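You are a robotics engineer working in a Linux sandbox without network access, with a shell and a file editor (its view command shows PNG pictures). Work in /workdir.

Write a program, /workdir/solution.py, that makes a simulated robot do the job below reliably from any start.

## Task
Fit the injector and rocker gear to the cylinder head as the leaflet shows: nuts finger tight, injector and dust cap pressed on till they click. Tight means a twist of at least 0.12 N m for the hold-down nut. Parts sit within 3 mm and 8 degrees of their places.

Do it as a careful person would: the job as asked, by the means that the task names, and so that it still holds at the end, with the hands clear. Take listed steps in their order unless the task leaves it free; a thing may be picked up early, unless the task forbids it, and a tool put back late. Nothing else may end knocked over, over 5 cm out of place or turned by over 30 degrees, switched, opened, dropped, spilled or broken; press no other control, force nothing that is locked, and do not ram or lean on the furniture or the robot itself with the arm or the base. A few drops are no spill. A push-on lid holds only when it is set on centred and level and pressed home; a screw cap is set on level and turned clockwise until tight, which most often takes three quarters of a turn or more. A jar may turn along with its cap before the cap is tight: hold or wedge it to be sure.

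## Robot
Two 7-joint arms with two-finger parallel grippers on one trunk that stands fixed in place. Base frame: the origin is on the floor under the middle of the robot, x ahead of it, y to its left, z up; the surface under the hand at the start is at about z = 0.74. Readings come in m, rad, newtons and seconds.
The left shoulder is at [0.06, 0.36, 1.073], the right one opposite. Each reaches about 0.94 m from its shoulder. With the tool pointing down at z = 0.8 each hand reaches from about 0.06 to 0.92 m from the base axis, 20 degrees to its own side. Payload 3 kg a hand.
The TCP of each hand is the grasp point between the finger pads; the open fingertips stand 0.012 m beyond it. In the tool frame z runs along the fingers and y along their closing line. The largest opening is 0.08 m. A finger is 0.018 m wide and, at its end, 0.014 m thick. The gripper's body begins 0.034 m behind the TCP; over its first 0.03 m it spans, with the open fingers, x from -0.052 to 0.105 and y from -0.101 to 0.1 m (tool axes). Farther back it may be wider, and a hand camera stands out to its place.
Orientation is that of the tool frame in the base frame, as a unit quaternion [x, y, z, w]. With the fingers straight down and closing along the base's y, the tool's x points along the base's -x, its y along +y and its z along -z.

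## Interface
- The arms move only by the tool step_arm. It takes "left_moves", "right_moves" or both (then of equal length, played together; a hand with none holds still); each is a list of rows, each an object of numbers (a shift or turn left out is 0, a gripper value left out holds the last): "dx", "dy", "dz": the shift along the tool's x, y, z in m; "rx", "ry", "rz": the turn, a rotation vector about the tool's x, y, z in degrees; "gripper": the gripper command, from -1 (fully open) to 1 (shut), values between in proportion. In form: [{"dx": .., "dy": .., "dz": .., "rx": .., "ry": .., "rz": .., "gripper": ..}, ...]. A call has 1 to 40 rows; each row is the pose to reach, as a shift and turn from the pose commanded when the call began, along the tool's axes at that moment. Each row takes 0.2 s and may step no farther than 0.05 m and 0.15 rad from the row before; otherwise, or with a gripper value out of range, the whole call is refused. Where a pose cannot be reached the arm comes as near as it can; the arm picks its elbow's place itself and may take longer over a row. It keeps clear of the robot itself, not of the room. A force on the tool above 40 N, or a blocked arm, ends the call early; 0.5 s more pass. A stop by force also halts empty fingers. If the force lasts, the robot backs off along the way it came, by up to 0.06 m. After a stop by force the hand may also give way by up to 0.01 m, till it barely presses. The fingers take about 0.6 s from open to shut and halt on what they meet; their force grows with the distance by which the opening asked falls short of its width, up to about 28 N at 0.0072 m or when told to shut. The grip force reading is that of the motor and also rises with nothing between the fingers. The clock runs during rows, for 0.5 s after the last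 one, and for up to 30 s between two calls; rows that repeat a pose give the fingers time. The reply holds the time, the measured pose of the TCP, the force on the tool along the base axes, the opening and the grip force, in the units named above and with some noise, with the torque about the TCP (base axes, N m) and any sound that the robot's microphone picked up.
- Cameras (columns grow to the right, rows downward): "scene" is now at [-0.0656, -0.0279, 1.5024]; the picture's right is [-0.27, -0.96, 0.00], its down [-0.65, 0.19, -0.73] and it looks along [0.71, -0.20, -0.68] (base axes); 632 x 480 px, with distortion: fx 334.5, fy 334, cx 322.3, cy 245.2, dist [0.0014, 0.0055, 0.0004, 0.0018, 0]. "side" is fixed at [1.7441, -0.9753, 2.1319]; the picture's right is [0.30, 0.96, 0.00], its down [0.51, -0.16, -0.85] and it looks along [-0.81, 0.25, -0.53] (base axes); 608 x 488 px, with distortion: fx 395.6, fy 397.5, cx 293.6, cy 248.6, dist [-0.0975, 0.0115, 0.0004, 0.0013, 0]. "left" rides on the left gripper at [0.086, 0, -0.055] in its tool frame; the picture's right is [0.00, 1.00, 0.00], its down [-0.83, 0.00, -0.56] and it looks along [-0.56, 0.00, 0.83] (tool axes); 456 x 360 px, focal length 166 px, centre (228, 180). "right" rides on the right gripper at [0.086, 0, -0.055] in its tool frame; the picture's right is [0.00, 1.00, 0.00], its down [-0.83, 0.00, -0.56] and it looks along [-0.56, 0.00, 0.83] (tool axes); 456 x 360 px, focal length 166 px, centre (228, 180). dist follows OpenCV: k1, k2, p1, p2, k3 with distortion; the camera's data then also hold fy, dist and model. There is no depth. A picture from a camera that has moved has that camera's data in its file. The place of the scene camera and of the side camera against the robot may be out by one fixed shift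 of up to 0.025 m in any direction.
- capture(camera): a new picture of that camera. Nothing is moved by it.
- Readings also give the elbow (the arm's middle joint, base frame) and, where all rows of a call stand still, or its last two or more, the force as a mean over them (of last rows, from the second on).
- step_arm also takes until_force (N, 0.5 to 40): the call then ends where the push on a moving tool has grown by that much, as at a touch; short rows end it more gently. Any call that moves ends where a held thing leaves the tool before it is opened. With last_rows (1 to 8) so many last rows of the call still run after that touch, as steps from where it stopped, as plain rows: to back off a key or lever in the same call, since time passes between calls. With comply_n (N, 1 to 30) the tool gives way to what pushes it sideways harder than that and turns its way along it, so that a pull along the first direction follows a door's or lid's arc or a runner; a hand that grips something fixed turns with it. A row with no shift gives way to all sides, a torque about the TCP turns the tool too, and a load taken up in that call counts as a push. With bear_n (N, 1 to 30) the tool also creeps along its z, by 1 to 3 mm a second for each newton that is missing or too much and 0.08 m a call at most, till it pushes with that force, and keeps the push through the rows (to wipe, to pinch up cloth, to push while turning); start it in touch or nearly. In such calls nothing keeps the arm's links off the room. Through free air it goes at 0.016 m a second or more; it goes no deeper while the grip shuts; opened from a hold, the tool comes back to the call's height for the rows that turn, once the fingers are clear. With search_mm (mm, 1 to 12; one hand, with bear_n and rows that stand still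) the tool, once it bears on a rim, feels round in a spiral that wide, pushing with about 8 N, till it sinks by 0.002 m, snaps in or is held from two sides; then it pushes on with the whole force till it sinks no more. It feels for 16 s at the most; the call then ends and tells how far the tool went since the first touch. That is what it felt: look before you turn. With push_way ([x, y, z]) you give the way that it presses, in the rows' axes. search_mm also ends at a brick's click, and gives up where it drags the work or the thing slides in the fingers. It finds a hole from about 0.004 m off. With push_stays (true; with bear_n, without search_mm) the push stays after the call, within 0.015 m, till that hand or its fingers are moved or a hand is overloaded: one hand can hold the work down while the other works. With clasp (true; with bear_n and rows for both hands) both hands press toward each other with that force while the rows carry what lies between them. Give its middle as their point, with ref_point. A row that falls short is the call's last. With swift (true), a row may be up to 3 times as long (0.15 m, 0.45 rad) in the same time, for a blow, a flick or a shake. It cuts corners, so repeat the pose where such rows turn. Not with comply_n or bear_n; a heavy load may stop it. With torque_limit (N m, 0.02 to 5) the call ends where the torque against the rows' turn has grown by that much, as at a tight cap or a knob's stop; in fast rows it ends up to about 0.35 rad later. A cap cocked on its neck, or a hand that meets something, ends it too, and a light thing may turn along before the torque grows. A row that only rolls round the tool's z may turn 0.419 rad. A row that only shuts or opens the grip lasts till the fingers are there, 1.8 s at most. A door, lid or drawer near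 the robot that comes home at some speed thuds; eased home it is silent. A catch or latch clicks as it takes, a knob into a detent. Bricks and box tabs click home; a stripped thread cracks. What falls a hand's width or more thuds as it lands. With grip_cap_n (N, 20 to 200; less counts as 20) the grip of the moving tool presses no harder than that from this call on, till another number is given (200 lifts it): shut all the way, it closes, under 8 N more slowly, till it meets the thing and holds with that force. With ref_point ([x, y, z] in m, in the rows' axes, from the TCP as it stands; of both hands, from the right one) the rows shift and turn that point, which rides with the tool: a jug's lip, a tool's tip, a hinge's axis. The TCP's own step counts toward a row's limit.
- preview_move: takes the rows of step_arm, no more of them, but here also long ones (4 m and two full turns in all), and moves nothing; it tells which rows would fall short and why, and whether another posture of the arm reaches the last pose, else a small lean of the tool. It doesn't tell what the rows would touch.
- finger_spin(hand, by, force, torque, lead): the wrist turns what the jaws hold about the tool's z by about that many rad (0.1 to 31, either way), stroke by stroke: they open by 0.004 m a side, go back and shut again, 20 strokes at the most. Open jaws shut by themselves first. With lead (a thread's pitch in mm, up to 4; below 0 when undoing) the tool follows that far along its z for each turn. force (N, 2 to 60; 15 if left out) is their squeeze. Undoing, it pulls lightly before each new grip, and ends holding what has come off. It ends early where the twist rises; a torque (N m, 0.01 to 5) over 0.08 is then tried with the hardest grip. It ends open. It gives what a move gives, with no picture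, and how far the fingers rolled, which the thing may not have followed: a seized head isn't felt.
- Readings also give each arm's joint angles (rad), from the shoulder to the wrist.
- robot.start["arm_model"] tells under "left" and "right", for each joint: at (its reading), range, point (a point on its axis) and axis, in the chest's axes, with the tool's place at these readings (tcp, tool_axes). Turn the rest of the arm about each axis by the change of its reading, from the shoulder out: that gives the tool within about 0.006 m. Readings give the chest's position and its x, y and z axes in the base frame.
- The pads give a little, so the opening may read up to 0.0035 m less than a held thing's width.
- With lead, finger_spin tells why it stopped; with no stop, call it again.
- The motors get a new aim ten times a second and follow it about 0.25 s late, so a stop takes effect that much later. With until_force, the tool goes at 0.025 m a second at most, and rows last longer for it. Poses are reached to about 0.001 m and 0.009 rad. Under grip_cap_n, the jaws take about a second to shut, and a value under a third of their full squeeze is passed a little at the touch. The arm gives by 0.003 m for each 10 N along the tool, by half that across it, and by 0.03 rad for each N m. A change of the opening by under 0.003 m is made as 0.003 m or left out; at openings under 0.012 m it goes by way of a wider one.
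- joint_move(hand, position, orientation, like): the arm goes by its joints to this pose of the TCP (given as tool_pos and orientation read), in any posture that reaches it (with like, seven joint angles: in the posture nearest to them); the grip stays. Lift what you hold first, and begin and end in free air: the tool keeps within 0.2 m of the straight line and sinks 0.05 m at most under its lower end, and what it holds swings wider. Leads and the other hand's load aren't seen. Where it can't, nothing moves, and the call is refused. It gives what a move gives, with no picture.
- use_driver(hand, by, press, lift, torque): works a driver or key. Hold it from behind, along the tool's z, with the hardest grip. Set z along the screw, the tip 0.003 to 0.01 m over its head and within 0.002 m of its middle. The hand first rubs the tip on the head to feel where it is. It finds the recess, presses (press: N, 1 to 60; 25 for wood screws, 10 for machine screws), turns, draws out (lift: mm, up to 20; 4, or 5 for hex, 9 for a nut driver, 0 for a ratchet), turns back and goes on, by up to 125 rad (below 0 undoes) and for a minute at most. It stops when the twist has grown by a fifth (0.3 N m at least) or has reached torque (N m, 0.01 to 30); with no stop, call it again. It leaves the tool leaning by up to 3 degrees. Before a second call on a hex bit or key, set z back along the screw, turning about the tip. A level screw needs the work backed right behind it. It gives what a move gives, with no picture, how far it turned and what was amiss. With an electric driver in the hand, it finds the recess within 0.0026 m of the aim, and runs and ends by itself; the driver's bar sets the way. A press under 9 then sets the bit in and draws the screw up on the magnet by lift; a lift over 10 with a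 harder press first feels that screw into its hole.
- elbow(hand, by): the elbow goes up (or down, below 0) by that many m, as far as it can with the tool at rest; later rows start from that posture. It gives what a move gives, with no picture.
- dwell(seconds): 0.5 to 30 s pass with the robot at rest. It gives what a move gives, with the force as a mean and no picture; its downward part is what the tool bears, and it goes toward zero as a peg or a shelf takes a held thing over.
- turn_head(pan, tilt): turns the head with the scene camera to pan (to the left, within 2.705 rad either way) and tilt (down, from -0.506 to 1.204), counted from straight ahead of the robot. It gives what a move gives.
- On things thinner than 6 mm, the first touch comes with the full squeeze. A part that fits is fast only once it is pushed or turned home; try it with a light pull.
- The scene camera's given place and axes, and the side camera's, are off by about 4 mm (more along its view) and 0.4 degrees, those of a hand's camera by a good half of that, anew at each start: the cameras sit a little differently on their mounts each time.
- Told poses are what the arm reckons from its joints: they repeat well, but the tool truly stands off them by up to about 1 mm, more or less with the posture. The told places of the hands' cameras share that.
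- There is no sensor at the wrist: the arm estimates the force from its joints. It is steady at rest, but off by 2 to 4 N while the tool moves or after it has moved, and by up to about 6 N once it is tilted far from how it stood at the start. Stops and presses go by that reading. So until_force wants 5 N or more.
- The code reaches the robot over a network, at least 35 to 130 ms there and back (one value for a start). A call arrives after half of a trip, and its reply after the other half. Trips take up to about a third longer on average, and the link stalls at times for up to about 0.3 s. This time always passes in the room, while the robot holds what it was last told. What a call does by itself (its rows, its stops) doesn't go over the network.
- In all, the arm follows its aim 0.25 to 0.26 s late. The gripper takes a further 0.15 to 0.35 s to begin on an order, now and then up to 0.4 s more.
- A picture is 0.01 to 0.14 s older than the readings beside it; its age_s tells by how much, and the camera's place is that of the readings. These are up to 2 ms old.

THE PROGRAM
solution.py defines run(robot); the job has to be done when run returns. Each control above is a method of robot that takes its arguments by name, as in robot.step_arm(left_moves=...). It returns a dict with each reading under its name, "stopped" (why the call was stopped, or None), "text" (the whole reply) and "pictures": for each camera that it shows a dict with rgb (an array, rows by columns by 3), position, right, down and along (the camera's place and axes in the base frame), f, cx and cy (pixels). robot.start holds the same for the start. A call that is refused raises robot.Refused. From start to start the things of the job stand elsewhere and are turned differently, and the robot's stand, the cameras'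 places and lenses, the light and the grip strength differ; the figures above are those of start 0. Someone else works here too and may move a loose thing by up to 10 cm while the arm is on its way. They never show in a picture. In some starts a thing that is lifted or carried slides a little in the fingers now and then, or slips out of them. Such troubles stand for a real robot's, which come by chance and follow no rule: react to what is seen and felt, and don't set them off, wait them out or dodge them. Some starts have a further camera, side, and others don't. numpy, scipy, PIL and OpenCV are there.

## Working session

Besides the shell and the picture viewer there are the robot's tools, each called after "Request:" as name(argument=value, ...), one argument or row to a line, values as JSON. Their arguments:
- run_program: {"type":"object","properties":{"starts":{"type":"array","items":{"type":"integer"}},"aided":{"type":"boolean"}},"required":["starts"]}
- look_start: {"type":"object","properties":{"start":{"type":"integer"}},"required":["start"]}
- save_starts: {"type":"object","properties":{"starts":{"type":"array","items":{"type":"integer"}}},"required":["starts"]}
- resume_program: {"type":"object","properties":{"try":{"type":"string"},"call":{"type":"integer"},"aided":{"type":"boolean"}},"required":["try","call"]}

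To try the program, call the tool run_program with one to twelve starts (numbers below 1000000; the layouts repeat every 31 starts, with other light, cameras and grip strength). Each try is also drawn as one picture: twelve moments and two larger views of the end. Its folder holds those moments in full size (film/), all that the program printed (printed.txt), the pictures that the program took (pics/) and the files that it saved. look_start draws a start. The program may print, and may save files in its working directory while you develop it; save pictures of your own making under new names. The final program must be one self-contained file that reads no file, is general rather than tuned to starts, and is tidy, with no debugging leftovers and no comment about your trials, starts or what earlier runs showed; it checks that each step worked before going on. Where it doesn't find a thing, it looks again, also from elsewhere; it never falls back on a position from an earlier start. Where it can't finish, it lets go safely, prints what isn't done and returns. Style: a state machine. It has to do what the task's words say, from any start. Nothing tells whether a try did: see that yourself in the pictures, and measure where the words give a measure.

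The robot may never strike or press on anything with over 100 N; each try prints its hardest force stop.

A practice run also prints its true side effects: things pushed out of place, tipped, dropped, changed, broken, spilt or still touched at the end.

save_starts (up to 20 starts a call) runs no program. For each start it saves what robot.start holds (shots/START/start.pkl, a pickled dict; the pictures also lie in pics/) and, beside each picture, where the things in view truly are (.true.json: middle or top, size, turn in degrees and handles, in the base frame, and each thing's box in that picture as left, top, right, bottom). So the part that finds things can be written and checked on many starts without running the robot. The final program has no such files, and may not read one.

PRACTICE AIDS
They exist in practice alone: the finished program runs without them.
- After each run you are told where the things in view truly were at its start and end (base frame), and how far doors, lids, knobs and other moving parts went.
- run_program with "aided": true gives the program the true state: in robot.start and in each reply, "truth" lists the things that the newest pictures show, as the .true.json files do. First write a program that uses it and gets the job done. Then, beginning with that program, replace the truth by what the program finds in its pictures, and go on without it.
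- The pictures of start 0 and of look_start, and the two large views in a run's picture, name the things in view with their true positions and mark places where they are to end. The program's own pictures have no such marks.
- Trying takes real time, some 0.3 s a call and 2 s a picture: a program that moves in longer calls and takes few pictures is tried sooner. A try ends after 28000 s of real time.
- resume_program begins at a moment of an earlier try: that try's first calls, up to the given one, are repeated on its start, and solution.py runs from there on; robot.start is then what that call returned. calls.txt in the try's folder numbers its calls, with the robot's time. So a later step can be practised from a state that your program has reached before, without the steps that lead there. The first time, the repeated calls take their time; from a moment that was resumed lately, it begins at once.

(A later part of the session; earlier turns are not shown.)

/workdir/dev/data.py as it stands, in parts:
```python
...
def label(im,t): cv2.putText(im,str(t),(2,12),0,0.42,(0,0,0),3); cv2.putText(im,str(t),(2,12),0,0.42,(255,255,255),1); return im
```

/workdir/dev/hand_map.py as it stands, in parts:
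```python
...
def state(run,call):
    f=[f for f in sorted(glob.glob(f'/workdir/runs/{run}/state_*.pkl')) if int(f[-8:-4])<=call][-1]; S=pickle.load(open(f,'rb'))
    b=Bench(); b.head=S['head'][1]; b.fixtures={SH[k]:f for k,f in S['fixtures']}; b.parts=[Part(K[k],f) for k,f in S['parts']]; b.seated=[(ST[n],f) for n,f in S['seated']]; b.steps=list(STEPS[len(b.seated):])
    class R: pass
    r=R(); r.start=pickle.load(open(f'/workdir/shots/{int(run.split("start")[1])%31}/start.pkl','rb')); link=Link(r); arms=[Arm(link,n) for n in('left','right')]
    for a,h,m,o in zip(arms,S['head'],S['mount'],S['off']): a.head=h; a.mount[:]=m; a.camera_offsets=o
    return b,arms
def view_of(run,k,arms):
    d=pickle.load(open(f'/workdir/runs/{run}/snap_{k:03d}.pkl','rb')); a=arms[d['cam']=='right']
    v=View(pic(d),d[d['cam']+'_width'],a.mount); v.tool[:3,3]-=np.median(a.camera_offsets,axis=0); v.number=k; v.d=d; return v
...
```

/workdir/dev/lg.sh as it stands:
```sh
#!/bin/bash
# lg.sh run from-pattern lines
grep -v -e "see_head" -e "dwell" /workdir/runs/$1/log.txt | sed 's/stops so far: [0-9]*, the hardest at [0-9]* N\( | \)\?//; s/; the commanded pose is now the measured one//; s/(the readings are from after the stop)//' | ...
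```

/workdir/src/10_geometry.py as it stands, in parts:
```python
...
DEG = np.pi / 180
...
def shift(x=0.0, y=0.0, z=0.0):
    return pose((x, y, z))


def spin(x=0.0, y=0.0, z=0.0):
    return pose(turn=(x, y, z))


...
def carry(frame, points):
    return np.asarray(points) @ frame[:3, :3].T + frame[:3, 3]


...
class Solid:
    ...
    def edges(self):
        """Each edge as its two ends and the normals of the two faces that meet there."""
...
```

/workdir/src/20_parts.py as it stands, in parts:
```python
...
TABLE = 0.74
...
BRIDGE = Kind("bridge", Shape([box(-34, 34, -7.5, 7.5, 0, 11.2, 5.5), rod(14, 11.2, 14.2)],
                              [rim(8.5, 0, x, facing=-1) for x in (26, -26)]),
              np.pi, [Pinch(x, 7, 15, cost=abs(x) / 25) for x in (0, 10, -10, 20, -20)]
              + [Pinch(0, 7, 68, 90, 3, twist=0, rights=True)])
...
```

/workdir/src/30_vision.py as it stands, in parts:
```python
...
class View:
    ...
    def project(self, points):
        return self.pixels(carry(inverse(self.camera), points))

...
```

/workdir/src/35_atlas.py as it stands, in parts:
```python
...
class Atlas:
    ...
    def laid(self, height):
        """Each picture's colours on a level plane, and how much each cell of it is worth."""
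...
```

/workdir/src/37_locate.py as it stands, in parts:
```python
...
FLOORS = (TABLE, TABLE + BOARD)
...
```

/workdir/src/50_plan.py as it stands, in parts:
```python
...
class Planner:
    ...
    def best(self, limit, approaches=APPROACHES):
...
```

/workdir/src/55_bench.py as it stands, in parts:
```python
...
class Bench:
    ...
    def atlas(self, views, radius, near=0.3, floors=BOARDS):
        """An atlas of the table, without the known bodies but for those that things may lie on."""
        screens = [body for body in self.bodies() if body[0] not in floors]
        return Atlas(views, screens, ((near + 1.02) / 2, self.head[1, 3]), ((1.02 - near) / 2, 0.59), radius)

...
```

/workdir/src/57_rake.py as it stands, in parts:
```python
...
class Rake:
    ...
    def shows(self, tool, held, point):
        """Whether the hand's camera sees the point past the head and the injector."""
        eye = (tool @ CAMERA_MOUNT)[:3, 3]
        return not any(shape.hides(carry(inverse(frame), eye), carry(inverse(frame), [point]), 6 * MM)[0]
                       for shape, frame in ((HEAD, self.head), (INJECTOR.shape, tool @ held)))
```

```bash
cd /workdir; head -8 runs/021_start62/printed.txt; grep -h "finger " runs/021_start62/log.txt | cut -c1-260;  grep -h "finger .*torque asked" runs/020_*/log.txt runs/018_*/log.txt| sed 's/.*g=//' | cut -c1-70
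```

```text
start [0.574, -0.21, 0.901] -118.0 tool yaw 59.9 w 0.0246 g 0.1 tq [0.07, -0.2, -0.06]
0.05 1.484 3 the twist at the wrist rose to the torque asked for None
  after [0.574, -0.21, 0.901] 152.0 tool yaw -29.2 w 0.0276 g 0.2 tq [-0.21, -0.24, -0.02]
0.05 0.035 2 the twist at the wrist rose to the torque asked for None
  after [0.574, -0.21, 0.9] 149.0 tool yaw 59.3 w 0.0246 g 0.2 tq [0.0, -0.1, 0.02]
0.1 0.035 2 the twist at the wrist rose to the torque asked for None
  after [0.574, -0.21, 0.9] 142.0 tool yaw 52.1 w 0.0246 g 0.0 tq [0.0, -0.1, -0.1]
0.12 0.035 2 the twist at the wrist rose to the torque asked for None
  #1 t=605 finger r n=0 {'by': 6, 'torque': 0.05} pos=[ 574.9 -209.6  909.6] F=[-0.4, 3.1, 1.5] w=27.6 g=0.2  fingers rolled: 1.484 | strokes: 3 | stopped: the twist at the wrist rose to the torque asked for
  #3 t=620 finger r n=0 {'by': 6, 'torque': 0.05} pos=[ 574.7 -209.6  909.9] F=[0.6, 0.6, 0.2] w=24.6 g=0.2  fingers rolled: 0.035 | strokes: 2 | stopped: the twist at the wrist rose to the torque asked for
  #5 t=632 finger r n=0 {'by': 6, 'torque': 0.1} pos=[ 574.8 -209.5  909.9] F=[0.5, 0.6, -3.0] w=24.6 g=0.0  fingers rolled: 0.035 | strokes: 2 | stopped: the twist at the wrist rose to the torque asked for
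  #7 t=645 finger r n=0 {'by': 6, 'torque': 0.12} pos=[ 574.8 -209.4  910.1] F=[-2.0, 1.0, 0.1] w=25.8 g=0.1  fingers rolled: 0.035 | strokes: 2 | stopped: the twist at the wrist rose to the torque asked for
  #9 t=658 finger r n=0 {'by': 6, 'torque': 0.15} pos=[ 574.8 -209.4  910.1] F=[-1.1, 1.5, 0.6] w=25.8 g=0.0  fingers rolled: 0.192 | strokes: 2 | stopped: the twist at the wrist rose to the torque asked for
  #11 t=708 finger r n=0 {'by': 6, 'torque': 0.2} pos=[ 574.5 -209.9  910.6] F=[0.7, 3.9, 0.7] w=26.0 g=0.0  fingers rolled: 2.269 | strokes: 7 | stopped: the twist at the wrist rose to the torque asked for
  #13 t=739 finger r n=0 {'by': 6, 'torque': 0.3} pos=[ 574.6 -209.6  910. ] F=[-0.9, 0.9, -0.3] w=26.7 g=0.0  fingers rolled: 6.004 | strokes: 4
0.2  fingers rolled: 2.356 | strokes: 4 | stopped: the twist at the wr
0.1  fingers rolled: 1.798 | strokes: 4 | stopped: the twist at the wr
0.1  fingers rolled: 3.386 | strokes: 4 | stopped: the twist at the wr
0.0  fingers rolled: 5.725 | strokes: 7 | stopped: the twist at the wr
0.1  fingers rolled: 2.321 | strokes: 4 | stopped: the twist at the wr
0.0  fingers rolled: 4.765 | strokes: 9 | stopped: the twist at the wr
0.1  fingers rolled: 2.74 | strokes: 3 | stopped: the twist at the wri
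0.1  fingers rolled: 4.084 | strokes: 7 | stopped: the twist at the wr
0.1  fingers rolled: 4.084 | strokes: 7 | stopped: the twist at the wr
0.0  fingers rolled: 1.239 | strokes: 4 | stopped: the twist at the wr
0.0  fingers rolled: 3.072 | strokes: 5 | stopped: the twist at the wr
0.0  fingers rolled: 3.176 | strokes: 3 | stopped: the twist at the wr
0.0 h=0.4 fingers rolled: 2.356 | strokes: 4 | stopped: the twist at t
0.1 h=2.7 fingers rolled: 6.144 | strokes: 10 | stopped: the twist at 
0.1 h=0.0 fingers rolled: 7.679 | strokes: 7 | stopped: the twist at t
0.1 h=0.0 fingers rolled: 8.604 | strokes: 8 | stopped: the twist at t
0.1 h=-0.7 fingers rolled: 2.321 | strokes: 3 | stopped: the twist at 
0.0 h=0.7 fingers rolled: 2.339 | strokes: 4 | stopped: the twist at t
0.0 h=0.5 fingers rolled: 1.798 | strokes: 4 | stopped: the twist at t
0.1 h=0.4 fingers rolled: 3.176 | strokes: 4 | stopped: the twist at t
```

```bash
cd /workdir; dev/lg.sh 020_start37 "== choose \[right bridge" 22 170;  echo; grep "recognise bridge" runs/020_start37/log.txt | head -3 | cut -c1-170; echo; dev/lg.sh 020_start45 "== choose \[right bridge" 48 170
```

```text
== choose [right bridge] #472 t=1101 cpu=204 mb=296 pic 111
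== inspect [right bridge] #472 t=1101 cpu=208 mb=296 pic 111 plan left cost 17.8 pitch 66 x 0 depth 1.2 open 80 seat False lean 24
  #476 t=1120 joint_ l n=0 {'position': [0.36, 0.52, 1.1400000000000001], 'orientation': [0, 1, 0, 0], 'like': [-0.5, -0.5, 0, 2.5, 0, 1, 0]} pos=[ 360.   519.7 1139.7] F
  follow d=1.7 bridge v[111, 112] sup 0.21 moved [ 0.1 -0.1  1.5][-0.4 -0.  -4.9] at [556.3 133.  756.7] lean 90 err [ -78.8  209.6 -143.3] true tilt 0 yaw -90.0
  EXC Setback('the bridge does not lie as it did')
== find_again [right bridge] #483 t=1128 cpu=208 mb=296 pic 113
  recognise bridge v[113, 114] sup 0.38 moved [-0.7  0.2 -0.5][-0.2 -0.2  0.1] at [555.6 136.3 754.3] lean 90 err [ -79.5  212.4 -145.7] true tilt 0 yaw -90.0
== choose [right bridge] #490 t=1137 cpu=209 mb=296 pic 115
== inspect [right bridge] #490 t=1137 cpu=212 mb=296 pic 115 plan left cost 17.8 pitch 66 x 0 depth 1.2 open 80 seat False lean 24
  follow d=3.4 bridge v[115, 116] sup 0.16 moved [ 2.9 -0.5 -1.8][-0.4 -0.1 -0.5] at [558.6 135.8 752.6] lean 90 err [ -76.5  211.9 -147.5] true tilt 0 yaw -90.0
  EXC Setback('the bridge does not lie as it did')
== find_again [right bridge] #496 t=1149 cpu=212 mb=296 pic 117
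  recognise bridge v[117, 118] sup 0.50 moved [ 0.3 -3.4  0.7][ -0. -12.   0.] at [556.3 138.  757. ] lean 102 err [ -78.6  214.  -144.5] true tilt 0 yaw -90.0
== choose [right bridge] #503 t=1158 cpu=214 mb=296 pic 119
== inspect [right bridge] #503 t=1158 cpu=217 mb=296 pic 119 plan left cost 19.8 pitch 78 x 0 depth 1.2 open 80 seat False lean 24
  follow d=5.5 bridge v[119, 120] sup 0.24 moved [-0.1 -2.6 -4.5][ 0.5 -0.7 -6. ] at [556.2 134.7 752.6] lean 103 err [ -78.7  211.4 -149. ] true tilt 0 yaw -90.0
  EXC Setback('the bridge does not lie as it did')
== find_again [right bridge] #509 t=1170 cpu=217 mb=296 pic 121
  recognise bridge v[121, 122] sup 0.39 moved [ 0.7 -0.6 -1.1][-0.1  0.1  0.8] at [556.7 135.9 753.9] lean 81 err [ -78.3  211.9 -145. ] true tilt 0 yaw -90.0
== choose [right bridge] #516 t=1180 cpu=218 mb=296 pic 123
== inspect [right bridge] #516 t=1180 cpu=221 mb=296 pic 123 plan left cost 16.4 pitch 56 x 0 depth 1.2 open 80 seat False lean 25
  follow d=1.8 bridge v[123, 124] sup 0.27 moved [-0.5 -1.4 -0.7][-0.1  0.2 -1.7] at [556.3 134.3 753.2] lean 81 err [ -78.7  210.5 -145.7] true tilt 0 yaw -90.0
  EXC Setback('the bridge does not lie as it did')

  recognise bridge v[34, 35] sup 0.43 moved [-0.5 -0.4  0.2][ 0.  -0.   0.7] at [ 598.2 -540.5  740.2] lean 0 err [0.2 0.5 0.3] true tilt 0 yaw 88.0
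  recognise bridge v[36, 37] sup 0.53 moved [-0.   0.5  0.9][-0.1  0.2  0.1] at [556.2 133.7 755.2] lean 90 err [-48.9 674.7   8.2] true tilt 0 yaw 88.0
  recognise bridge v[38, 39] sup 0.51 moved [0.1 0.2 0.6][-0. -0. -0.] at [ 882.6 -472.9  740.6] lean 0 err [-0.4  1.1  0.7] true tilt 0 yaw -19.0

== choose [right bridge] #463 t=865 cpu=134 mb=242 pic 120
== inspect [right bridge] #463 t=865 cpu=135 mb=242 pic 120 plan right cost 1.5 pitch 4 x 20 depth 3.2 open 27 seat True lean 4
  follow d=1.8 bridge v[120, 121] sup 0.37 moved [ 0.  -0.  -0.2][-0. -0. -0.] at [ 553.1 -598.6  746.6] lean 0 err [-331.9  -23.6    6.7] true tilt 0 yaw -11.0
== pick [right bridge] #469 t=874 cpu=135 mb=242 pic 122
  #473 t=878 step_a r n=6 {'until_force': 12} pos=[ 553.6 -577.7  763. ] F=[1.4, 0.8, -0.4] w=26.7 g=0.2  
  #474 t=879 step_a r n=1  pos=[ 553.5 -577.8  762.8] F=[1.4, 0.7, -0.5] w=0.0 g=27.2  
  EXC Setback('the bridge is not in the fingers')
== recover [right bridge] #474 t=879 cpu=135 mb=242 pic 122
  #475 t=880 step_a r n=1  pos=[ 553.5 -577.8  762.8] F=[1.4, 0.8, -0.6] w=23.0 g=0.0  
== find_again [right bridge] #476 t=882 cpu=135 mb=242 pic 122
  recognise bridge v[122, 123] sup 0.36 moved [ 1.1 -0.1 -0.2][-0.  -0.  -0.3] at [ 551.9 -571.1  746.8] lean 0 err [-333.1    3.9    6.9] true tilt 0 yaw -11.0
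  recognise bridge v[124, 125] sup 0.39 moved [-0.4  0.6 -0.1][-0. -0.  0.] at [ 552.  -570.1  746.7] lean 0 err [-333.     4.9    6.8] true tilt 0 yaw -11.0
== survey [right bridge] #488 t=895 cpu=137 mb=242 pic 126
== find_parts [right bridge] #523 t=941 cpu=138 mb=242 pic 136
  recognise bridge v[136, 137] sup 0.38 moved [-0.1  0.6 -0.5][ 0.  -0.   0.2] at [ 552.  -597.3  746.4] lean 0 err [-333.   -22.3    6.5] true tilt 0 yaw -11.0
  recognise bridge v[138, 139] sup 0.38 moved [-0.1  0.1 -0. ][-0.  -0.   0.6] at [ 551.9 -570.6  746.8] lean 0 err [-333.1    4.4    6.9] true tilt 0 yaw -11.0
  recognise bridge v[140, 141] sup 0.35 moved [ 1.1 -0.3 -0. ][ 0.3 -0.1  0.5] at [561.5 -57.6 748.9] lean 10 err [ -66.7  218.4 -144.2] true tilt 0 yaw 89.0
  recognise bridge v[142, 143] sup 0.59 moved [0.4 1.1 0.6][ 0.1  0.2 -0.1] at [564.6 -70.5 755.4] lean 90 err [ -69.4  205.4 -144.6] true tilt 0 yaw 89.0
== choose [right bridge] #549 t=974 cpu=143 mb=242 pic 144
== inspect [right bridge] #549 t=974 cpu=147 mb=242 pic 144 plan right cost 17.3 pitch 66 x 0 depth 1.2 open 80 seat False lean 24
  follow d=0.6 bridge v[144, 145] sup 0.18 moved [0.4 0.1 0.1][-0.2 -0.1 -4.8] at [565.  -71.  755.5] lean 90 err [ -69.   205.5 -144.4] true tilt 0 yaw 89.0
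  EXC Setback('the bridge does not lie as it did')
== find_again [right bridge] #555 t=987 cpu=147 mb=242 pic 146
  recognise bridge v[146, 147] sup 0.57 moved [ 0.1 -0.   0.4][0.1 0.6 0.2] at [564.4 -71.7 755.2] lean 89 err [ -69.7  204.2 -144.7] true tilt 0 yaw 89.0
== choose [right bridge] #561 t=995 cpu=148 mb=242 pic 148
== inspect [right bridge] #561 t=995 cpu=151 mb=242 pic 148 plan right cost 17.0 pitch 66 x 0 depth 3.2 open 80 seat False lean 23
  follow d=1.5 bridge v[148, 149] sup 0.15 moved [0.4 0.  0.1][ 0.1  0.2 -0. ] at [565.9 -71.6 754.9] lean 90 err [ -68.2  204.4 -145.1] true tilt 0 yaw 89.0
  EXC Setback('the bridge does not lie as it did')
== find_again [right bridge] #567 t=1007 cpu=151 mb=242 pic 150
  recognise bridge v[150, 151] sup 0.55 moved [-0.   1.3  0.5][0.1 0.6 0.1] at [564.  -71.8 755.2] lean 89 err [ -70.1  204.1 -144.7] true tilt 0 yaw 89.0
== choose [right bridge] #573 t=1016 cpu=152 mb=242 pic 152
== inspect [right bridge] #573 t=1016 cpu=155 mb=242 pic 152 plan right cost 17.0 pitch 66 x 0 depth 3.2 open 80 seat False lean 23
  follow d=1.4 bridge v[152, 153] sup 0.15 moved [ 1.4  0.4 -0.1][ 0.1  0.1 -0.6] at [565.4 -71.5 755.1] lean 89 err [ -68.7  204.5 -144.8] true tilt 0 yaw 89.0
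  EXC Setback('the bridge does not lie as it did')
== find_again [right bridge] #579 t=1028 cpu=155 mb=242 pic 154
  recognise bridge v[154, 155] sup 0.57 moved [-0.1  1.2  0.4][ 0.1  0.7 -0.1] at [564.  -71.8 755.2] lean 89 err [ -70.1  204.  -144.7] true tilt 0 yaw 89.0
== choose [right bridge] #585 t=1036 cpu=156 mb=242 pic 156
== inspect [right bridge] #585 t=1036 cpu=160 mb=242 pic 156 plan right cost 17.0 pitch 66 x 0 depth 3.2 open 80 seat False lean 23
  follow d=1.2 bridge v[156, 157] sup 0.15 moved [ 1.2  0.4 -0.1][-0.1  0.  -0.7] at [565.2 -71.6 755.1] lean 89 err [ -68.9  204.4 -144.9] true tilt 0 yaw 89.0
  EXC Setback('the bridge does not lie as it did')
== find_again [right bridge] #591 t=1048 cpu=160 mb=242 pic 158
  recognise bridge v[158, 159] sup 0.58 moved [0.2 1.2 0.5][ 0.1  0.7 -0. ] at [564.2 -71.3 755.2] lean 89 err [ -69.9  204.6 -144.7] true tilt 0 yaw 89.0
== choose [right bridge] #597 t=1057 cpu=161 mb=242 pic 160
== inspect [right bridge] #597 t=1057 cpu=164 mb=242 pic 160 plan right cost 16.9 pitch 66 x 0 depth 3.2 open 80 seat False lean 23
  follow d=1.4 bridge v[160, 161] sup 0.15 moved [ 1.4  0.  -0.1][-0.1 -0.  -0.6] at [565.6 -71.3 755.1] lean 89 err [ -68.5  204.6 -144.8] true tilt 0 yaw 89.0
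  EXC Setback('the bridge does not lie as it did')
== find_again [right bridge] #604 t=1070 cpu=164 mb=242 pic 162
  recognise bridge v[162, 163] sup 0.58 moved [0.1 1.3 0.5][ 0.1  0.6 -0. ] at [564.1 -72.  755.2] lean 89 err [ -70.   203.9 -144.7] true tilt 0 yaw 89.0
== choose [right bridge] #610 t=1079 cpu=165 mb=242 pic 164
```

```bash
cd /workdir; cat dev/show_fit.py; grep "recognise bridge" runs/020_start45/log.txt | head -6 | cut -c1-150; python3 dev/show_fit.py 020_start45 120 121 142 143 144 145 34 35
```

```text
# usage: show_fit.py run snap... : the snapshots with the logged fits drawn in
exec(open('/workdir/dev/hand_map.py').read())
run=sys.argv[1]; F=pickle.load(open(f'/workdir/runs/{run}/fits.pkl','rb')); ims=[]
size=int(os.environ.get('SIZE',300)); pad=int(os.environ.get('PAD',25))
for k in map(int,sys.argv[2:]):
    d=pickle.load(open(f'/workdir/runs/{run}/snap_{k:03d}.pkl','rb'))
    fits=[f for f in F if k in f[1] and f[0]!='head']
    if not fits: ims.append(label(cv2.resize(pic(d)['rgb'][::-1,::-1],None,fx=size/456,fy=size/456).copy(),f'{k}')); continue
    name,nums,frame,cams=fits[-1]; tool,mount=cams[nums.index(k)]
    v=View(pic(d),d[d['cam']+'_width'],mount); v.tool=tool
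    ims.append(label(overlay(v,[(K[name].shape,frame)],size=size,pad=pad),f'{k} {d["tag"]}'))
sheet(ims,int(os.environ.get('COLS',4)))
  recognise bridge v[42, 43] sup 0.51 moved [ 1.4 -0.4  0.2][ 0.  -0.  -0.1] at [ 421.4 -540.8  740.2] lean 0 err [0.4 0.2 0.3] true tilt 0 yaw 177.0
  recognise bridge v[44, 45] sup 0.39 moved [-0.4 -0.1 -0.3][ 0.  -0.   0.3] at [ 552.2 -570.7  746.5] lean 0 err [131.2 -29.7   6.6] true tilt 0 yaw 
  recognise bridge v[46, 47] sup 0.39 moved [-0.5  0.1 -0.2][-0.  -0.   0.1] at [ 552.  -569.8  746.8] lean 0 err [131.  -28.8   6.9] true tilt 0 yaw 
  recognise bridge v[48, 49] sup 0.39 moved [ 0.1 -0.4 -0.2][ 0.  -0.  -0.1] at [ 551.9 -570.8  746.7] lean 0 err [130.9 -29.8   6.8] true tilt 0 yaw 
  recognise bridge v[50, 51] sup 0.38 moved [ 0.1  0.1 -0.1][-0.  -0.  -0.1] at [ 552.  -570.8  746.8] lean 0 err [131.  -29.8   6.9] true tilt 0 yaw 
  recognise bridge v[89, 90] sup 0.39 moved [0.5 0.  0. ][-0.2  0.5  0.1] at [ 551.7 -569.7  747.2] lean 1 err [130.6 -28.6   7.3] true tilt 0 yaw 177
```

View /workdir/view/a.png

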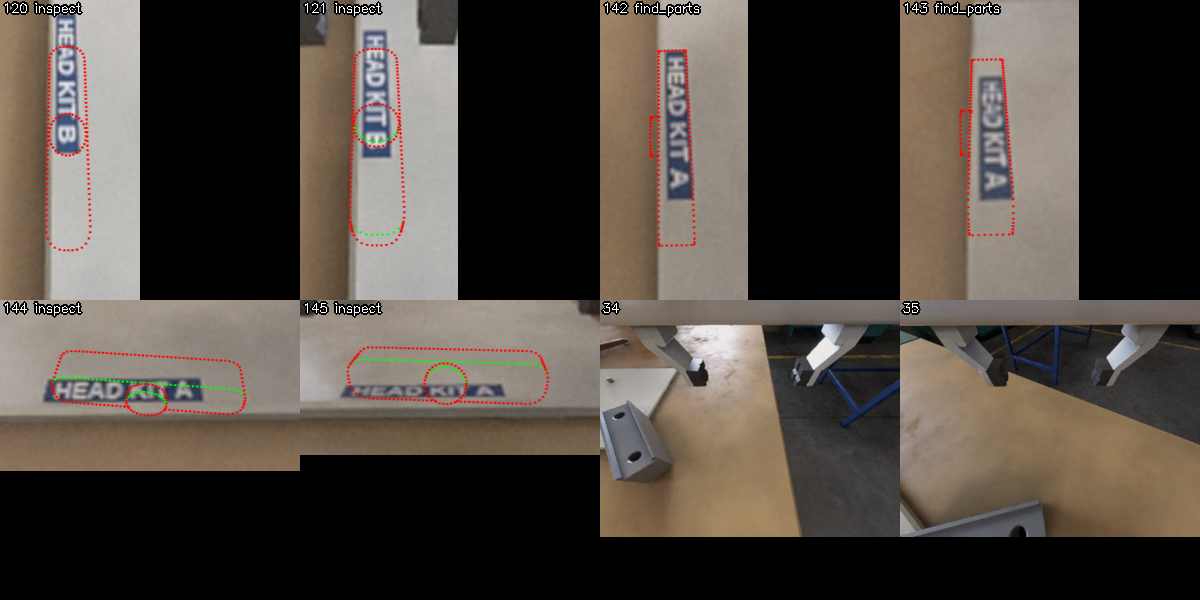

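```bash
cd /workdir; cat > dev/t_a.py <<'EOF'
exec(open('/workdir/dev/hand_map.py').read())
run='020_start45'; b,arms=state(run,70); V=[view_of(run,k,arms) for k in range(20)]
p=np.array([0.885,-0.575,0.747]); ims=[]
for v in V:
    if v.shows(p[None])[0]:
        q=v.project(p); ims.append(label(np.ascontiguousarray(cv2.resize(cv2.getRectSubPix(v.rgb,(90,90),tuple(q)),(200,200),interpolation=cv2.INTER_CUBIC)[::-1,::-1]),v.number))
at=b.atlas(V,0.085); E=at.edges(3); m=np.clip(np.hypot(*E)*300,0,255).astype(np.uint8)[::-1,::-1]
frames=[shift(z=fl+0.007)@spin(z=h)@shift(*-BRIDGE.shape.middle) for fl in FLOORS for h in np.arange(0,np.pi,7.5*DEG)]
for me,f in at.best(frames,functools.partial(at.votes,BRIDGE.shape),14): print(round(me,2),carry(f,BRIDGE.shape.middle))
from PIL import Image
tot=0;w=0
for c,wo in at.laid(TABLE+0.008): tot=tot+c*wo[...,None]**2; w=w+wo[...,None]**2
o=(tot/(w+1e-6)).astype(np.uint8)[::-1,::-1]
top=np.hstack([np.dstack([m]*3),o]); row=np.hstack(ims[:5]); W=max(top.shape[1],row.shape[1])
Image.fromarray(np.vstack([np.pad(x,((0,0),(0,W-x.shape[1]),(0,0))) for x in (top,row)])).save('view/a.png')
EOF
python3 dev/t_a.py
```

```text
Traceback (most recent call last):
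  File "/workdir/dev/t_a.py", line 7, in <module>
    at=b.atlas(V,0.085); E=at.edges(3); m=np.clip(np.hypot(*E)*300,0,255).astype(np.uint8)[::-1,::-1]
  File "<string>", line 1378, in atlas
TypeError: 'NoneType' object is not subscriptable
```

View /workdir/view/a.png

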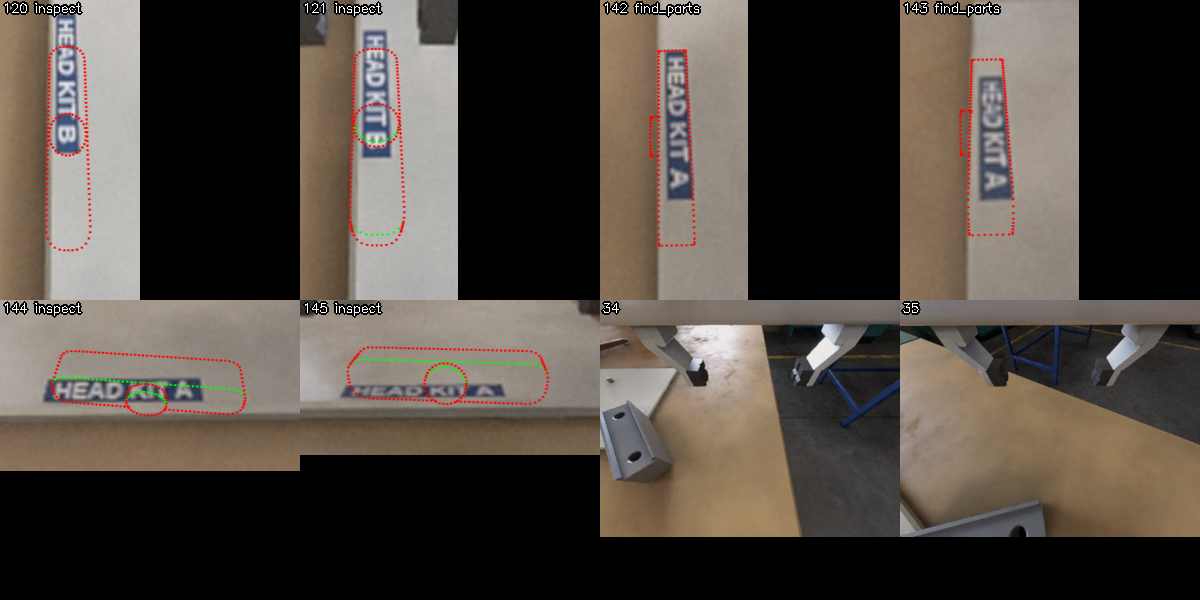

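```bash
cd /workdir && wc -l src/*.py && ls runs | tail -15 && cat src/60_job.py
```

```text
   10 src/00_head.py
  259 src/10_geometry.py
  143 src/20_parts.py
  194 src/30_vision.py
  109 src/35_atlas.py
  143 src/37_locate.py
  199 src/40_arm.py
  267 src/50_plan.py
   92 src/55_bench.py
   86 src/57_rake.py
  447 src/60_job.py
 1949 total
018_start46
018_start47
018_start49
019_start8
020_start32
020_start33
020_start37
020_start41
020_start45
020_start48
020_start53
020_start57
020_start62
020_start69
021_start62


# ---------------------------------------------------------------- the job

SURVEY_SPOTS = {"left": ((0.47, 0.36), (0.76, 0.36), (0.76, 0.12), (0.47, 0.12)),
                "right": ((0.47, -0.62), (0.76, -0.62), (0.76, -0.38), (0.47, -0.38), (0.47, -0.13), (0.76, -0.13))}
SURE, FAIR, FAINT = 0.75, 0.55, 0.4  # the support of a fit, as a share of the camera's clarity
MOST_SETBACKS = 12


class Job:
    """A state machine: each state is a method that returns the next one, or raises a Setback.

    While a part is in a hand, held is its pose in the tool's frame; local is the head's pose as last seen.
    Shunned are the tool poses of the picks tried for this step, barren the points where a pick found nothing."""

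    def __init__(self, robot):
        self.link = Link(robot)
        self.arms = [Arm(self.link, name) for name in ("left", "right")]
        self.bench = Bench()
        self.views, self.shunned, self.barren, self.stranded = [], [], [], []
        self.surveys = self.setbacks = 0
        self.plan = self.held = self.local = None

    def run(self):
        state = self.survey
        while state:
            try:
                state = state()
            except (Setback, ValueError, cv2.error) as setback:
                print(f"Setback: {setback}.")
                state = self.after_setback(state, getattr(setback, "resume", None))
        if self.bench.steps:
            print("Not done:", ", ".join(step.name for step in self.bench.steps))

    def after_setback(self, state, resume):
        self.setbacks += 1
        if self.setbacks > MOST_SETBACKS + 3:
            return None
        if state in (self.give_up, self.finish) or self.setbacks > MOST_SETBACKS:
            return self.give_up
        return resume or (state if state in (self.tighten, self.release, self.check) else self.recover)

    @property
    def step(self):
        return self.bench.steps[0]

    @property
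    def arm(self):
        return self.plan.arm

    @property
    def part(self):
        return self.plan.part

    # Getting about

    def travel(self, arm, goal, opening=None):
        """Takes one arm to the goal, once the other is out of its way."""
        for other in self.arms:
            if other is not arm and not other.is_at(other.rest, 0.03):
                self.fly(other, other.rest)
        if arm.is_wound_up() and gap(arm.aim, goal) > 0.1:
            self.fly(arm, arm.rest)
            arm.unwind()
        self.fly(arm, goal, opening)

    def fly(self, arm, goal, opening=None):
        if self.held is not None and arm is self.arm:
            relief, load = self.bench.airspace(self.part), carry(self.held, self.part.kind.skin)
        else:
            relief, load = self.bench.airspace(), NO_LOAD
        arm.move(*route(arm, goal, relief, max(opening or 0, arm.opening), load), opening=opening)

    def look_from(self, arm, tool, opening=WIDEST):
        """A view from that pose, or from the nearest one that is free and in reach."""
        relief, outward = self.bench.airspace(), unit((tool[:3, 3] - arm.shoulder) * (1, 1, 0))
        for distance in sorted(np.arange(-0.4, 0.2, 0.01), key=abs):
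            free = shift(*distance * outward) @ tool
            free = raised(free, max(relief.shortfall(arm, free, opening, NO_LOAD), 0))
            if arm.strain(free) < 5:
                self.travel(arm, free, opening)
                return arm.look()
        raise Setback(f"the {arm.name} arm has no place to look from")

    # Finding things

    def survey(self):
        """Looks over the whole table, each time from other sides."""
        heading = (0, 40, -40)[self.surveys % 3] * DEG
        self.surveys += 1
        self.views = [self.look_from(arm, shift(x, y, TABLE + 0.31) @ spin(z=heading) @ DOWN)
                      for arm in self.arms for x, y in SURVEY_SPOTS[arm.name]]
        calibrated = all(arm.head is not None for arm in self.arms)
        if not calibrated:
            self.bench.find_head(self.views)
        if not calibrated or self.step.kind is INJECTOR:
            self.bench.find_fixtures(self.views)
        return self.find_parts if calibrated else self.calibrate

    def calibrate(self):
        """Learns from views of the head how each camera sits on its hand."""
        centre = carry(self.bench.head, (0.01, 0, 0))
        for arm in self.arms[::-1]:
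            bearing = np.arctan2(*(centre - arm.shoulder)[1::-1])
            for turn, lean, height in ((85, 0, 0.27), (0, 0, 0.26), (0, -25, 0.3), (-85, 0, 0.27), (-140, 0, 0.33)):
                tool = pose(centre + height * UP) @ spin(z=bearing + arm.side * turn * DEG) @ spin(y=lean * DEG) @ DOWN
                self.views.append(self.look_from(arm, tool @ shift(x=0.04 * bool(lean))))
            head, support = calibrated_head(self.bench.head, [view for view in self.views if view.mount is arm.mount])
            if support < 0.25:
                raise Setback(f"the {arm.name} camera does not see the head clearly")
            arm.head, arm.clarity = head, support
        self.bench.head = self.arms[1].head
        self.bench.find_fixtures(self.views)
        return self.find_parts

    def find_parts(self):
        """Follows up the leads in the survey, until each part that is needed has been seen close up."""
        bench = self.bench
        if INJECTOR in bench.missing():
            standing = Part(INJECTOR, raised(bench.fixtures[TUBE], 12 * MM))
            fit = Scene(self.views, standing.middle, bench.bodies()).follow(standing)
            if fit.support > FAINT * min(arm.clarity for arm in self.arms):
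                bench.add(standing)
        for kinds in LOOKALIKES:
            if bench.missing() & set(kinds):
                self.follow_up(bench.leads(self.views, kinds, self.surveys > 1), kinds)
        if not bench.missing():
            self.surveys = 0
        elif self.surveys < 3:
            return self.survey
        elif self.step.kind not in [part.kind for part in bench.parts]:
            self.setbacks += 3
            raise Setback(f"no {self.step.kind.name} was found")
        return self.choose

    def follow_up(self, points, kinds):
        """Examines the points in turn. Doubtful finds count only if no better ones turn up."""
        bench, finds = self.bench, []
        for point in points:
            if bench.missing() & set(kinds) and not bench.is_taken(point):
                finds.append(self.examine(point, kinds))
                if finds[-1][0] > SURE:
                    bench.add(finds[-1][1])
        for certainty, part in sorted(finds, key=by_cost, reverse=True):
            if certainty > FAIR and all(np.linalg.norm(part.middle - point) > 0.015 for point in self.barren):
                bench.add(part)

    def examine(self, point, kinds):
        """Looks closely at a point, once more if in doubt. Tells how certain it is of a part there, and the part."""
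        bench, radius, best = self.bench, max(kind.size.max() for kind in kinds) / 2, (0, None)
        for _ in range(2):
            relief, bodies = bench.airspace(), nearby(bench.bodies(), point, 0.25)
            options = [(*vantages(arm, point, radius, relief, bodies), arm) for arm in self.arms]
            _, tools, arm = min(options, key=lambda option: option[0] + 2 * option[2].is_at(option[2].rest, 0.03))
            views = [self.look_from(arm, tool) for tool in tools]
            kind, fit = Scene(views, point, bodies).recognise(kinds) if views else (None, None)
            if kind not in bench.missing():
                break
            certainty, part = fit.support / arm.clarity, Part(kind, fit.frame)
            best = max(best, (certainty, part), key=by_cost)
            if not FAINT < certainty < SURE or np.linalg.norm(part.middle - point) < 5 * MM:
                break
            point = part.middle
        return best

    def find_again(self):
        """Forgets where the planned part was, and looks for it on whatever lies below that place."""
        bench, kind, point = self.bench, self.part.kind, self.part.middle
        bench.parts = [part for part in bench.parts if part is not self.part]
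        point[2] = min(point[2], Relief(bench.bodies()).heights(point[None], 3)[0] + kind.size[2] / 2)
        self.follow_up([point], lookalikes(kind))
        return self.survey if kind in bench.missing() else self.choose

    # Picking a part up

    def choose(self):
        """Chooses the part, the arm and the grip for the next step."""
        if not self.bench.steps:
            return self.finish
        parts = [part for part in self.bench.parts if part.kind is self.step.kind]
        if not parts:
            return self.survey
        plan = self.plan_for_injector(*parts) if self.step.kind is INJECTOR else self.plan_for(parts)
        if not plan:
            self.bench.parts = [part for part in self.bench.parts if part not in parts]
            self.setbacks += 3
            raise Setback(f"no {self.step.kind.name} can be gripped where it lies")
        self.plan = plan
        return self.inspect

    def plan_for(self, parts, arms=None):
        plan = None
        for part in parts:
            planner = Planner(arms or self.arms, part, self.step, Relief(self.bench.bodies(part)), self.shunned)
            plan = planner.best(plan.cost if plan else Planner.DEAREST) or plan
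        return plan

    def plan_for_injector(self, injector):
        """Notes the parts that no hand could reach, and prefers an arm that can push them out with the injector."""
        bench = self.bench
        rakes = (Rake(self.arms, bench, part) for part in bench.parts if part.middle[0] > bench.head[0, 3] + 0.1
                 and part is not injector)
        rakes = [rake for rake in rakes if rake.is_needed()]
        self.stranded = [rake.part for rake in rakes]

        def cost_of(plan):
            return plan.cost + 50 * sum(rake.find_goal(plan.arm, inverse(plan.grip.tool)) is None for rake in rakes)
        return min(filter(None, (self.plan_for([injector], [arm]) for arm in self.arms)), key=cost_of, default=None)

    def inspect(self):
        """Checks from just above it that the part lies as it did."""
        arm, part, plan = self.arm, self.part, self.plan
        views = [self.look_from(arm, plan.hover @ shift(-0.05, 0, -0.05), plan.opening)]
        self.travel(arm, plan.hover, plan.opening)
        views.append(arm.look())
        fit = Scene(views, part.middle, self.bench.bodies(part)).follow(part)
        if fit.support < FAIR * arm.clarity or gap(fit.frame, part.frame) > 6 * MM:
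            raise Setback(f"the {part.kind.name} does not lie as it did", self.find_again)
        planned, part.frame = plan.pick, fit.frame
        if not is_near(planned, plan.pick, 1.5 * MM, 3 * DEG):
            if Relief(self.bench.bodies(part)).crowding(arm, raised(plan.pick, 1 * MM), plan.opening) == np.inf:
                raise Setback(f"the fingers have too little room at the {part.kind.name}", self.choose)
        return self.pick

    def pick(self):
        arm, part, plan = self.arm, self.part, self.plan
        self.shunned.append(plan.pick)
        arm.settle(plan.hover)
        if not arm.feel(plan.pick, 12):
            raise Setback(f"the fingers met something on their way to the {part.kind.name}", self.find_again)
        self.held = inverse(arm.tool) @ plan.pick @ inverse(plan.grip.tool)
        arm.grip(0)
        if arm.opening < 2 * MM:
            self.barren.append(part.middle)
        self.check_grip()
        in_tube = part.kind is INJECTOR and lean_of(part.frame) < 0.5
        arm.move(pose(0.1 * part.frame[:3, 2] if in_tube else 0.03 * UP) @ arm.aim, step=0.015)
        self.see_held(arm.look())
        return self.carry_on()

    def carry_on(self):
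        """The state that follows once the part is in the hand."""
        if not self.plan.to_seat:
            return self.set_down
        return self.push_out if self.stranded else self.align

    def is_holding(self):
        if self.held is None:
            return False
        excess = self.arm.opening - self.plan.grip.width
        leeway = 3 * MM if self.plan.to_seat else 6 * MM
        return -1 * MM - leeway < excess < leeway and self.arm.reading("grasp_force") > 8

    def check_grip(self):
        if not self.is_holding():
            raise Setback(f"the {self.part.kind.name} is not in the fingers")

    def see_held(self, view):
        """Measures how the part sits in the fingers, and whether it has slid in them."""
        self.check_grip()
        kind, frame = self.part.kind, view.tool @ self.held
        pivot = view.tool @ shift(z=FINGERTIP - self.plan.grip.depth)
        spread = (1 * MM, 1 * MM, 0.3 * MM, 0.005, 0.02 if kind.is_small else 0.05, 0.02)
        fits = [Fit(kind.shape, frame, [view], spread, (4, 3, 2, 1.5), pivot=pivot)]
        for slide, turn in itertools.product((0, 3 * MM), (0, 0.1, -0.1)):
            start = raised(pivot @ spin(y=turn) @ inverse(pivot) @ frame, -slide)
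            fits.append(Fit(kind.shape, start, [view], (1.5 * MM, 0.5 * MM, 2 * MM, 0.02, 0.1, 0.02),
                            (6, 4, 3, 2, 1.5), pivot=pivot))
        fit = max(fits, key=lambda fit: fit.support * (1.25 if fit is fits[0] else 1))
        self.held = inverse(view.tool) @ fit.frame
        self.seen = fit

    def set_down(self):
        """Puts the part on a roomy spot of the table, from where it can be gripped better."""
        self.put_at(self.plan.target)
        return self.find_again

    def put_at(self, frame):
        arm = self.arm
        self.travel(arm, raised(frame, 15 * MM) @ inverse(self.held))
        self.see_held(arm.look())
        arm.feel(raised(frame, 0.5 * MM) @ inverse(self.held))
        self.let_go(8 * MM)

    def let_go(self, spare):
        """Opens the fingers and draws them up and off the part."""
        arm, part = self.arm, self.part
        if self.held is not None:
            part.frame, self.held = arm.tool @ self.held, None
        arm.grip(max(self.plan.grip.width, arm.opening * (arm.reading("grasp_force") > 8)) + spare)
        top = carry(part.frame, part.kind.shape.corners)[:, 2].max()
        arm.move(withdrawn(arm.aim, top - arm.aim[2, 3] + 0.035), step=0.015)

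    def push_out(self):
        """Pushes a stranded part with the injector to where a hand can take it."""
        arm, part = self.arm, self.stranded[0]
        rake = Rake(self.arms, self.bench, part)
        for _ in range(12):
            stroke = rake.next_stroke(arm, self.held)
            if not stroke:
                break
            self.travel(arm, raised(stroke[0], Rake.LIFT))
            self.see_pushed(part, arm.look())
            stroke = rake.next_stroke(arm, self.held)
            if stroke:
                self.travel(arm, raised(stroke[0], Rake.LIFT))
                arm.settle(raised(stroke[0], Rake.LIFT))
                if arm.feel(stroke[0]):
                    arm.feel(stroke[1])
                    part.frame = pose((arm.tool - stroke[0])[:3, 3] * Rake.STROKE / gap(*stroke)) @ part.frame
                arm.move(raised(shift(*-4 * MM * unit((stroke[1] - stroke[0])[:3, 3])) @ arm.aim, Rake.LIFT), step=0.01)
                self.see_pushed(part, arm.look())
        self.stranded.pop(0)
        return self.carry_on()

    def see_pushed(self, part, view):
        self.see_held(view)
        bodies = self.bench.bodies(part) + [(INJECTOR.shape, view.tool @ self.held)]
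        kind, fit = Scene([view], part.middle, bodies).recognise((part.kind,))
        if kind and fit.support > FAINT * self.arm.clarity:
            part.frame = fit.frame

    # Fitting a part

    def tool_at(self, height):
        """The tool's pose that holds the part at that height above its seat."""
        return raised(self.local @ self.plan.target, height) @ inverse(self.held)

    def height(self):
        return (self.arm.tool @ self.held)[2, 3] - (self.local @ self.plan.target)[2, 3]

    def see_head(self, view, part_frame):
        """Measures where the head stands, as the arm sees it from here."""
        head, step = self.arm.head, self.step
        others = self.bench.bodies(self.part, self.local)[1:] + [(step.kind.shape, part_frame)]
        self.local = Fit(HEAD, head, [view], (1.5 * MM, 1.5 * MM, 0.7 * MM, 0.001, 0.001, 0.003), (3, 2, 1.5, 1.5),
                         others, pivot=pose(carry(head, step.seat[:3, 3] + step.entry * UP))).frame

    def align(self):
        """Brings the part just over its seat, and corrects by what the camera sees of both."""
        arm, step = self.arm, self.step
        self.local = arm.head
        self.travel(arm, self.tool_at(step.entry + 12 * MM))
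        for _ in range(4):
            view = arm.look()
            self.see_held(view)
            self.see_head(view, view.tool @ self.held)
            goal = self.tool_at(step.entry + 4 * MM)
            aligned = arm.is_at(goal, 1.2 * MM)
            arm.settle(goal)
            if aligned:
                break
        return self.insert

    def insert(self):
        """Lowers the part onto its counterpart, feeling for the hole where it catches."""
        arm, step = self.arm, self.step
        self.link.snaps = 0
        lowest = step.rest - 2 * MM * (bool(step.finish) or not step.rest)
        for reach in (0, 3, 5):
            if reach:
                arm.bear(10, 3, search_mm=reach)
            arm.feel(raised(arm.aim, min(lowest - self.height(), 0)))
            self.check_grip()
            if self.height() < step.rest + np.clip(step.entry / 8, 2.5 * MM, 6 * MM):
                return {"press": self.press, "tighten": self.run_down, None: self.release}[step.finish]
        raise Setback(f"the {step.name} does not go on")

    def press(self):
        for _ in range(2):
            self.arm.bear(30, 15)
            if self.link.snaps:
                return self.release
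        raise Setback(f"the {self.step.name} did not click")

    def run_down(self):
        """Leaves the nut to its stud."""
        self.part.frame = raised(self.local @ self.plan.target, min(self.height(), self.step.rest))
        self.held = None
        return self.tighten

    def tighten(self):
        """Turns the nut a few turns at a time, with the tool over its axis, until the twist is there."""
        arm, part, upright = self.arm, self.part, Grip(NUT.pinches[0], 0, 0, 3.2 * MM)
        lowest = (self.local @ self.plan.target)[2, 3]
        if not arm.is_at(part.frame @ upright.tool, 3 * MM):
            arm.grip(upright.width + 10 * MM)
            arm.settle(part.frame @ upright.tool)
        for _ in range(7):
            rolled, tight = arm.twirl(12)
            part.frame[2, 3] = max(part.frame[2, 3] - rolled / (2 * np.pi) * THREAD_PITCH, lowest)
            if tight:
                return self.release
            arm.settle(part.frame @ upright.tool)
        raise Setback(f"the {self.step.name} does not get tight", self.find_again)

    def release(self):
        self.let_go(10 * MM if self.step.kind is NUT else 6 * MM)
        return self.check

    def check(self):
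        """Looks whether the part sits in its place."""
        step, view = self.step, self.arm.look()
        self.see_head(view, self.local @ self.plan.target)
        seat = self.local @ self.plan.target
        others, spread = self.bench.bodies(self.part, self.local), (0.5 * MM, 0.5 * MM, 3 * MM, 0.02, 0.02, 0.3)
        fits = [Fit(step.kind.shape, raised(seat, height), [view], spread, (4, 3, 2, 1.5), others, pivot=seat)
                for height in (0, 4 * MM, 8 * MM, 14 * MM)]
        fit = max(fits, key=lambda fit: fit.support * (1.2 if fit is fits[0] else 1))
        self.seen = fit
        if fit.support < FAINT * self.arm.clarity:
            raise Setback(f"the {step.name} is not on the head", self.find_again)
        turned = 0 if step.finish else abs(yaw_of(inverse(seat) @ fit.frame))
        if (gap(fit.frame, seat) > 3.5 * MM or max(lean_of(fit.frame), turned) > 6 * DEG) and step.finish != "press":
            self.part.frame = pose((*seat[:2, 3], fit.frame[2, 3]), seat[:3, :3]) if step.finish else fit.frame
            raise Setback(f"the {step.name} does not sit right", self.tighten if step.finish else self.choose)
        self.bench.parts.remove(self.part)
        self.bench.seated.append((self.bench.steps.pop(0), self.plan.target))
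        self.shunned, self.stranded, self.setbacks = [], [], 0
        return self.choose

    # Ending, well or otherwise

    def recover(self):
        """Goes on from what is now in the hand."""
        if self.is_holding():
            return self.carry_on()
        if self.held is not None:
            self.let_go(8 * MM)
            return self.find_again
        return self.choose if all(arm.head is not None for arm in self.arms) else self.survey

    def give_up(self):
        """Puts back what is in the hand."""
        if self.is_holding():
            self.put_at(self.plan.origin)
        self.held = None
        return self.finish

    def finish(self):
        for arm in self.arms:
            self.travel(arm, arm.rest)


def run(robot):
    Job(robot).run()
```

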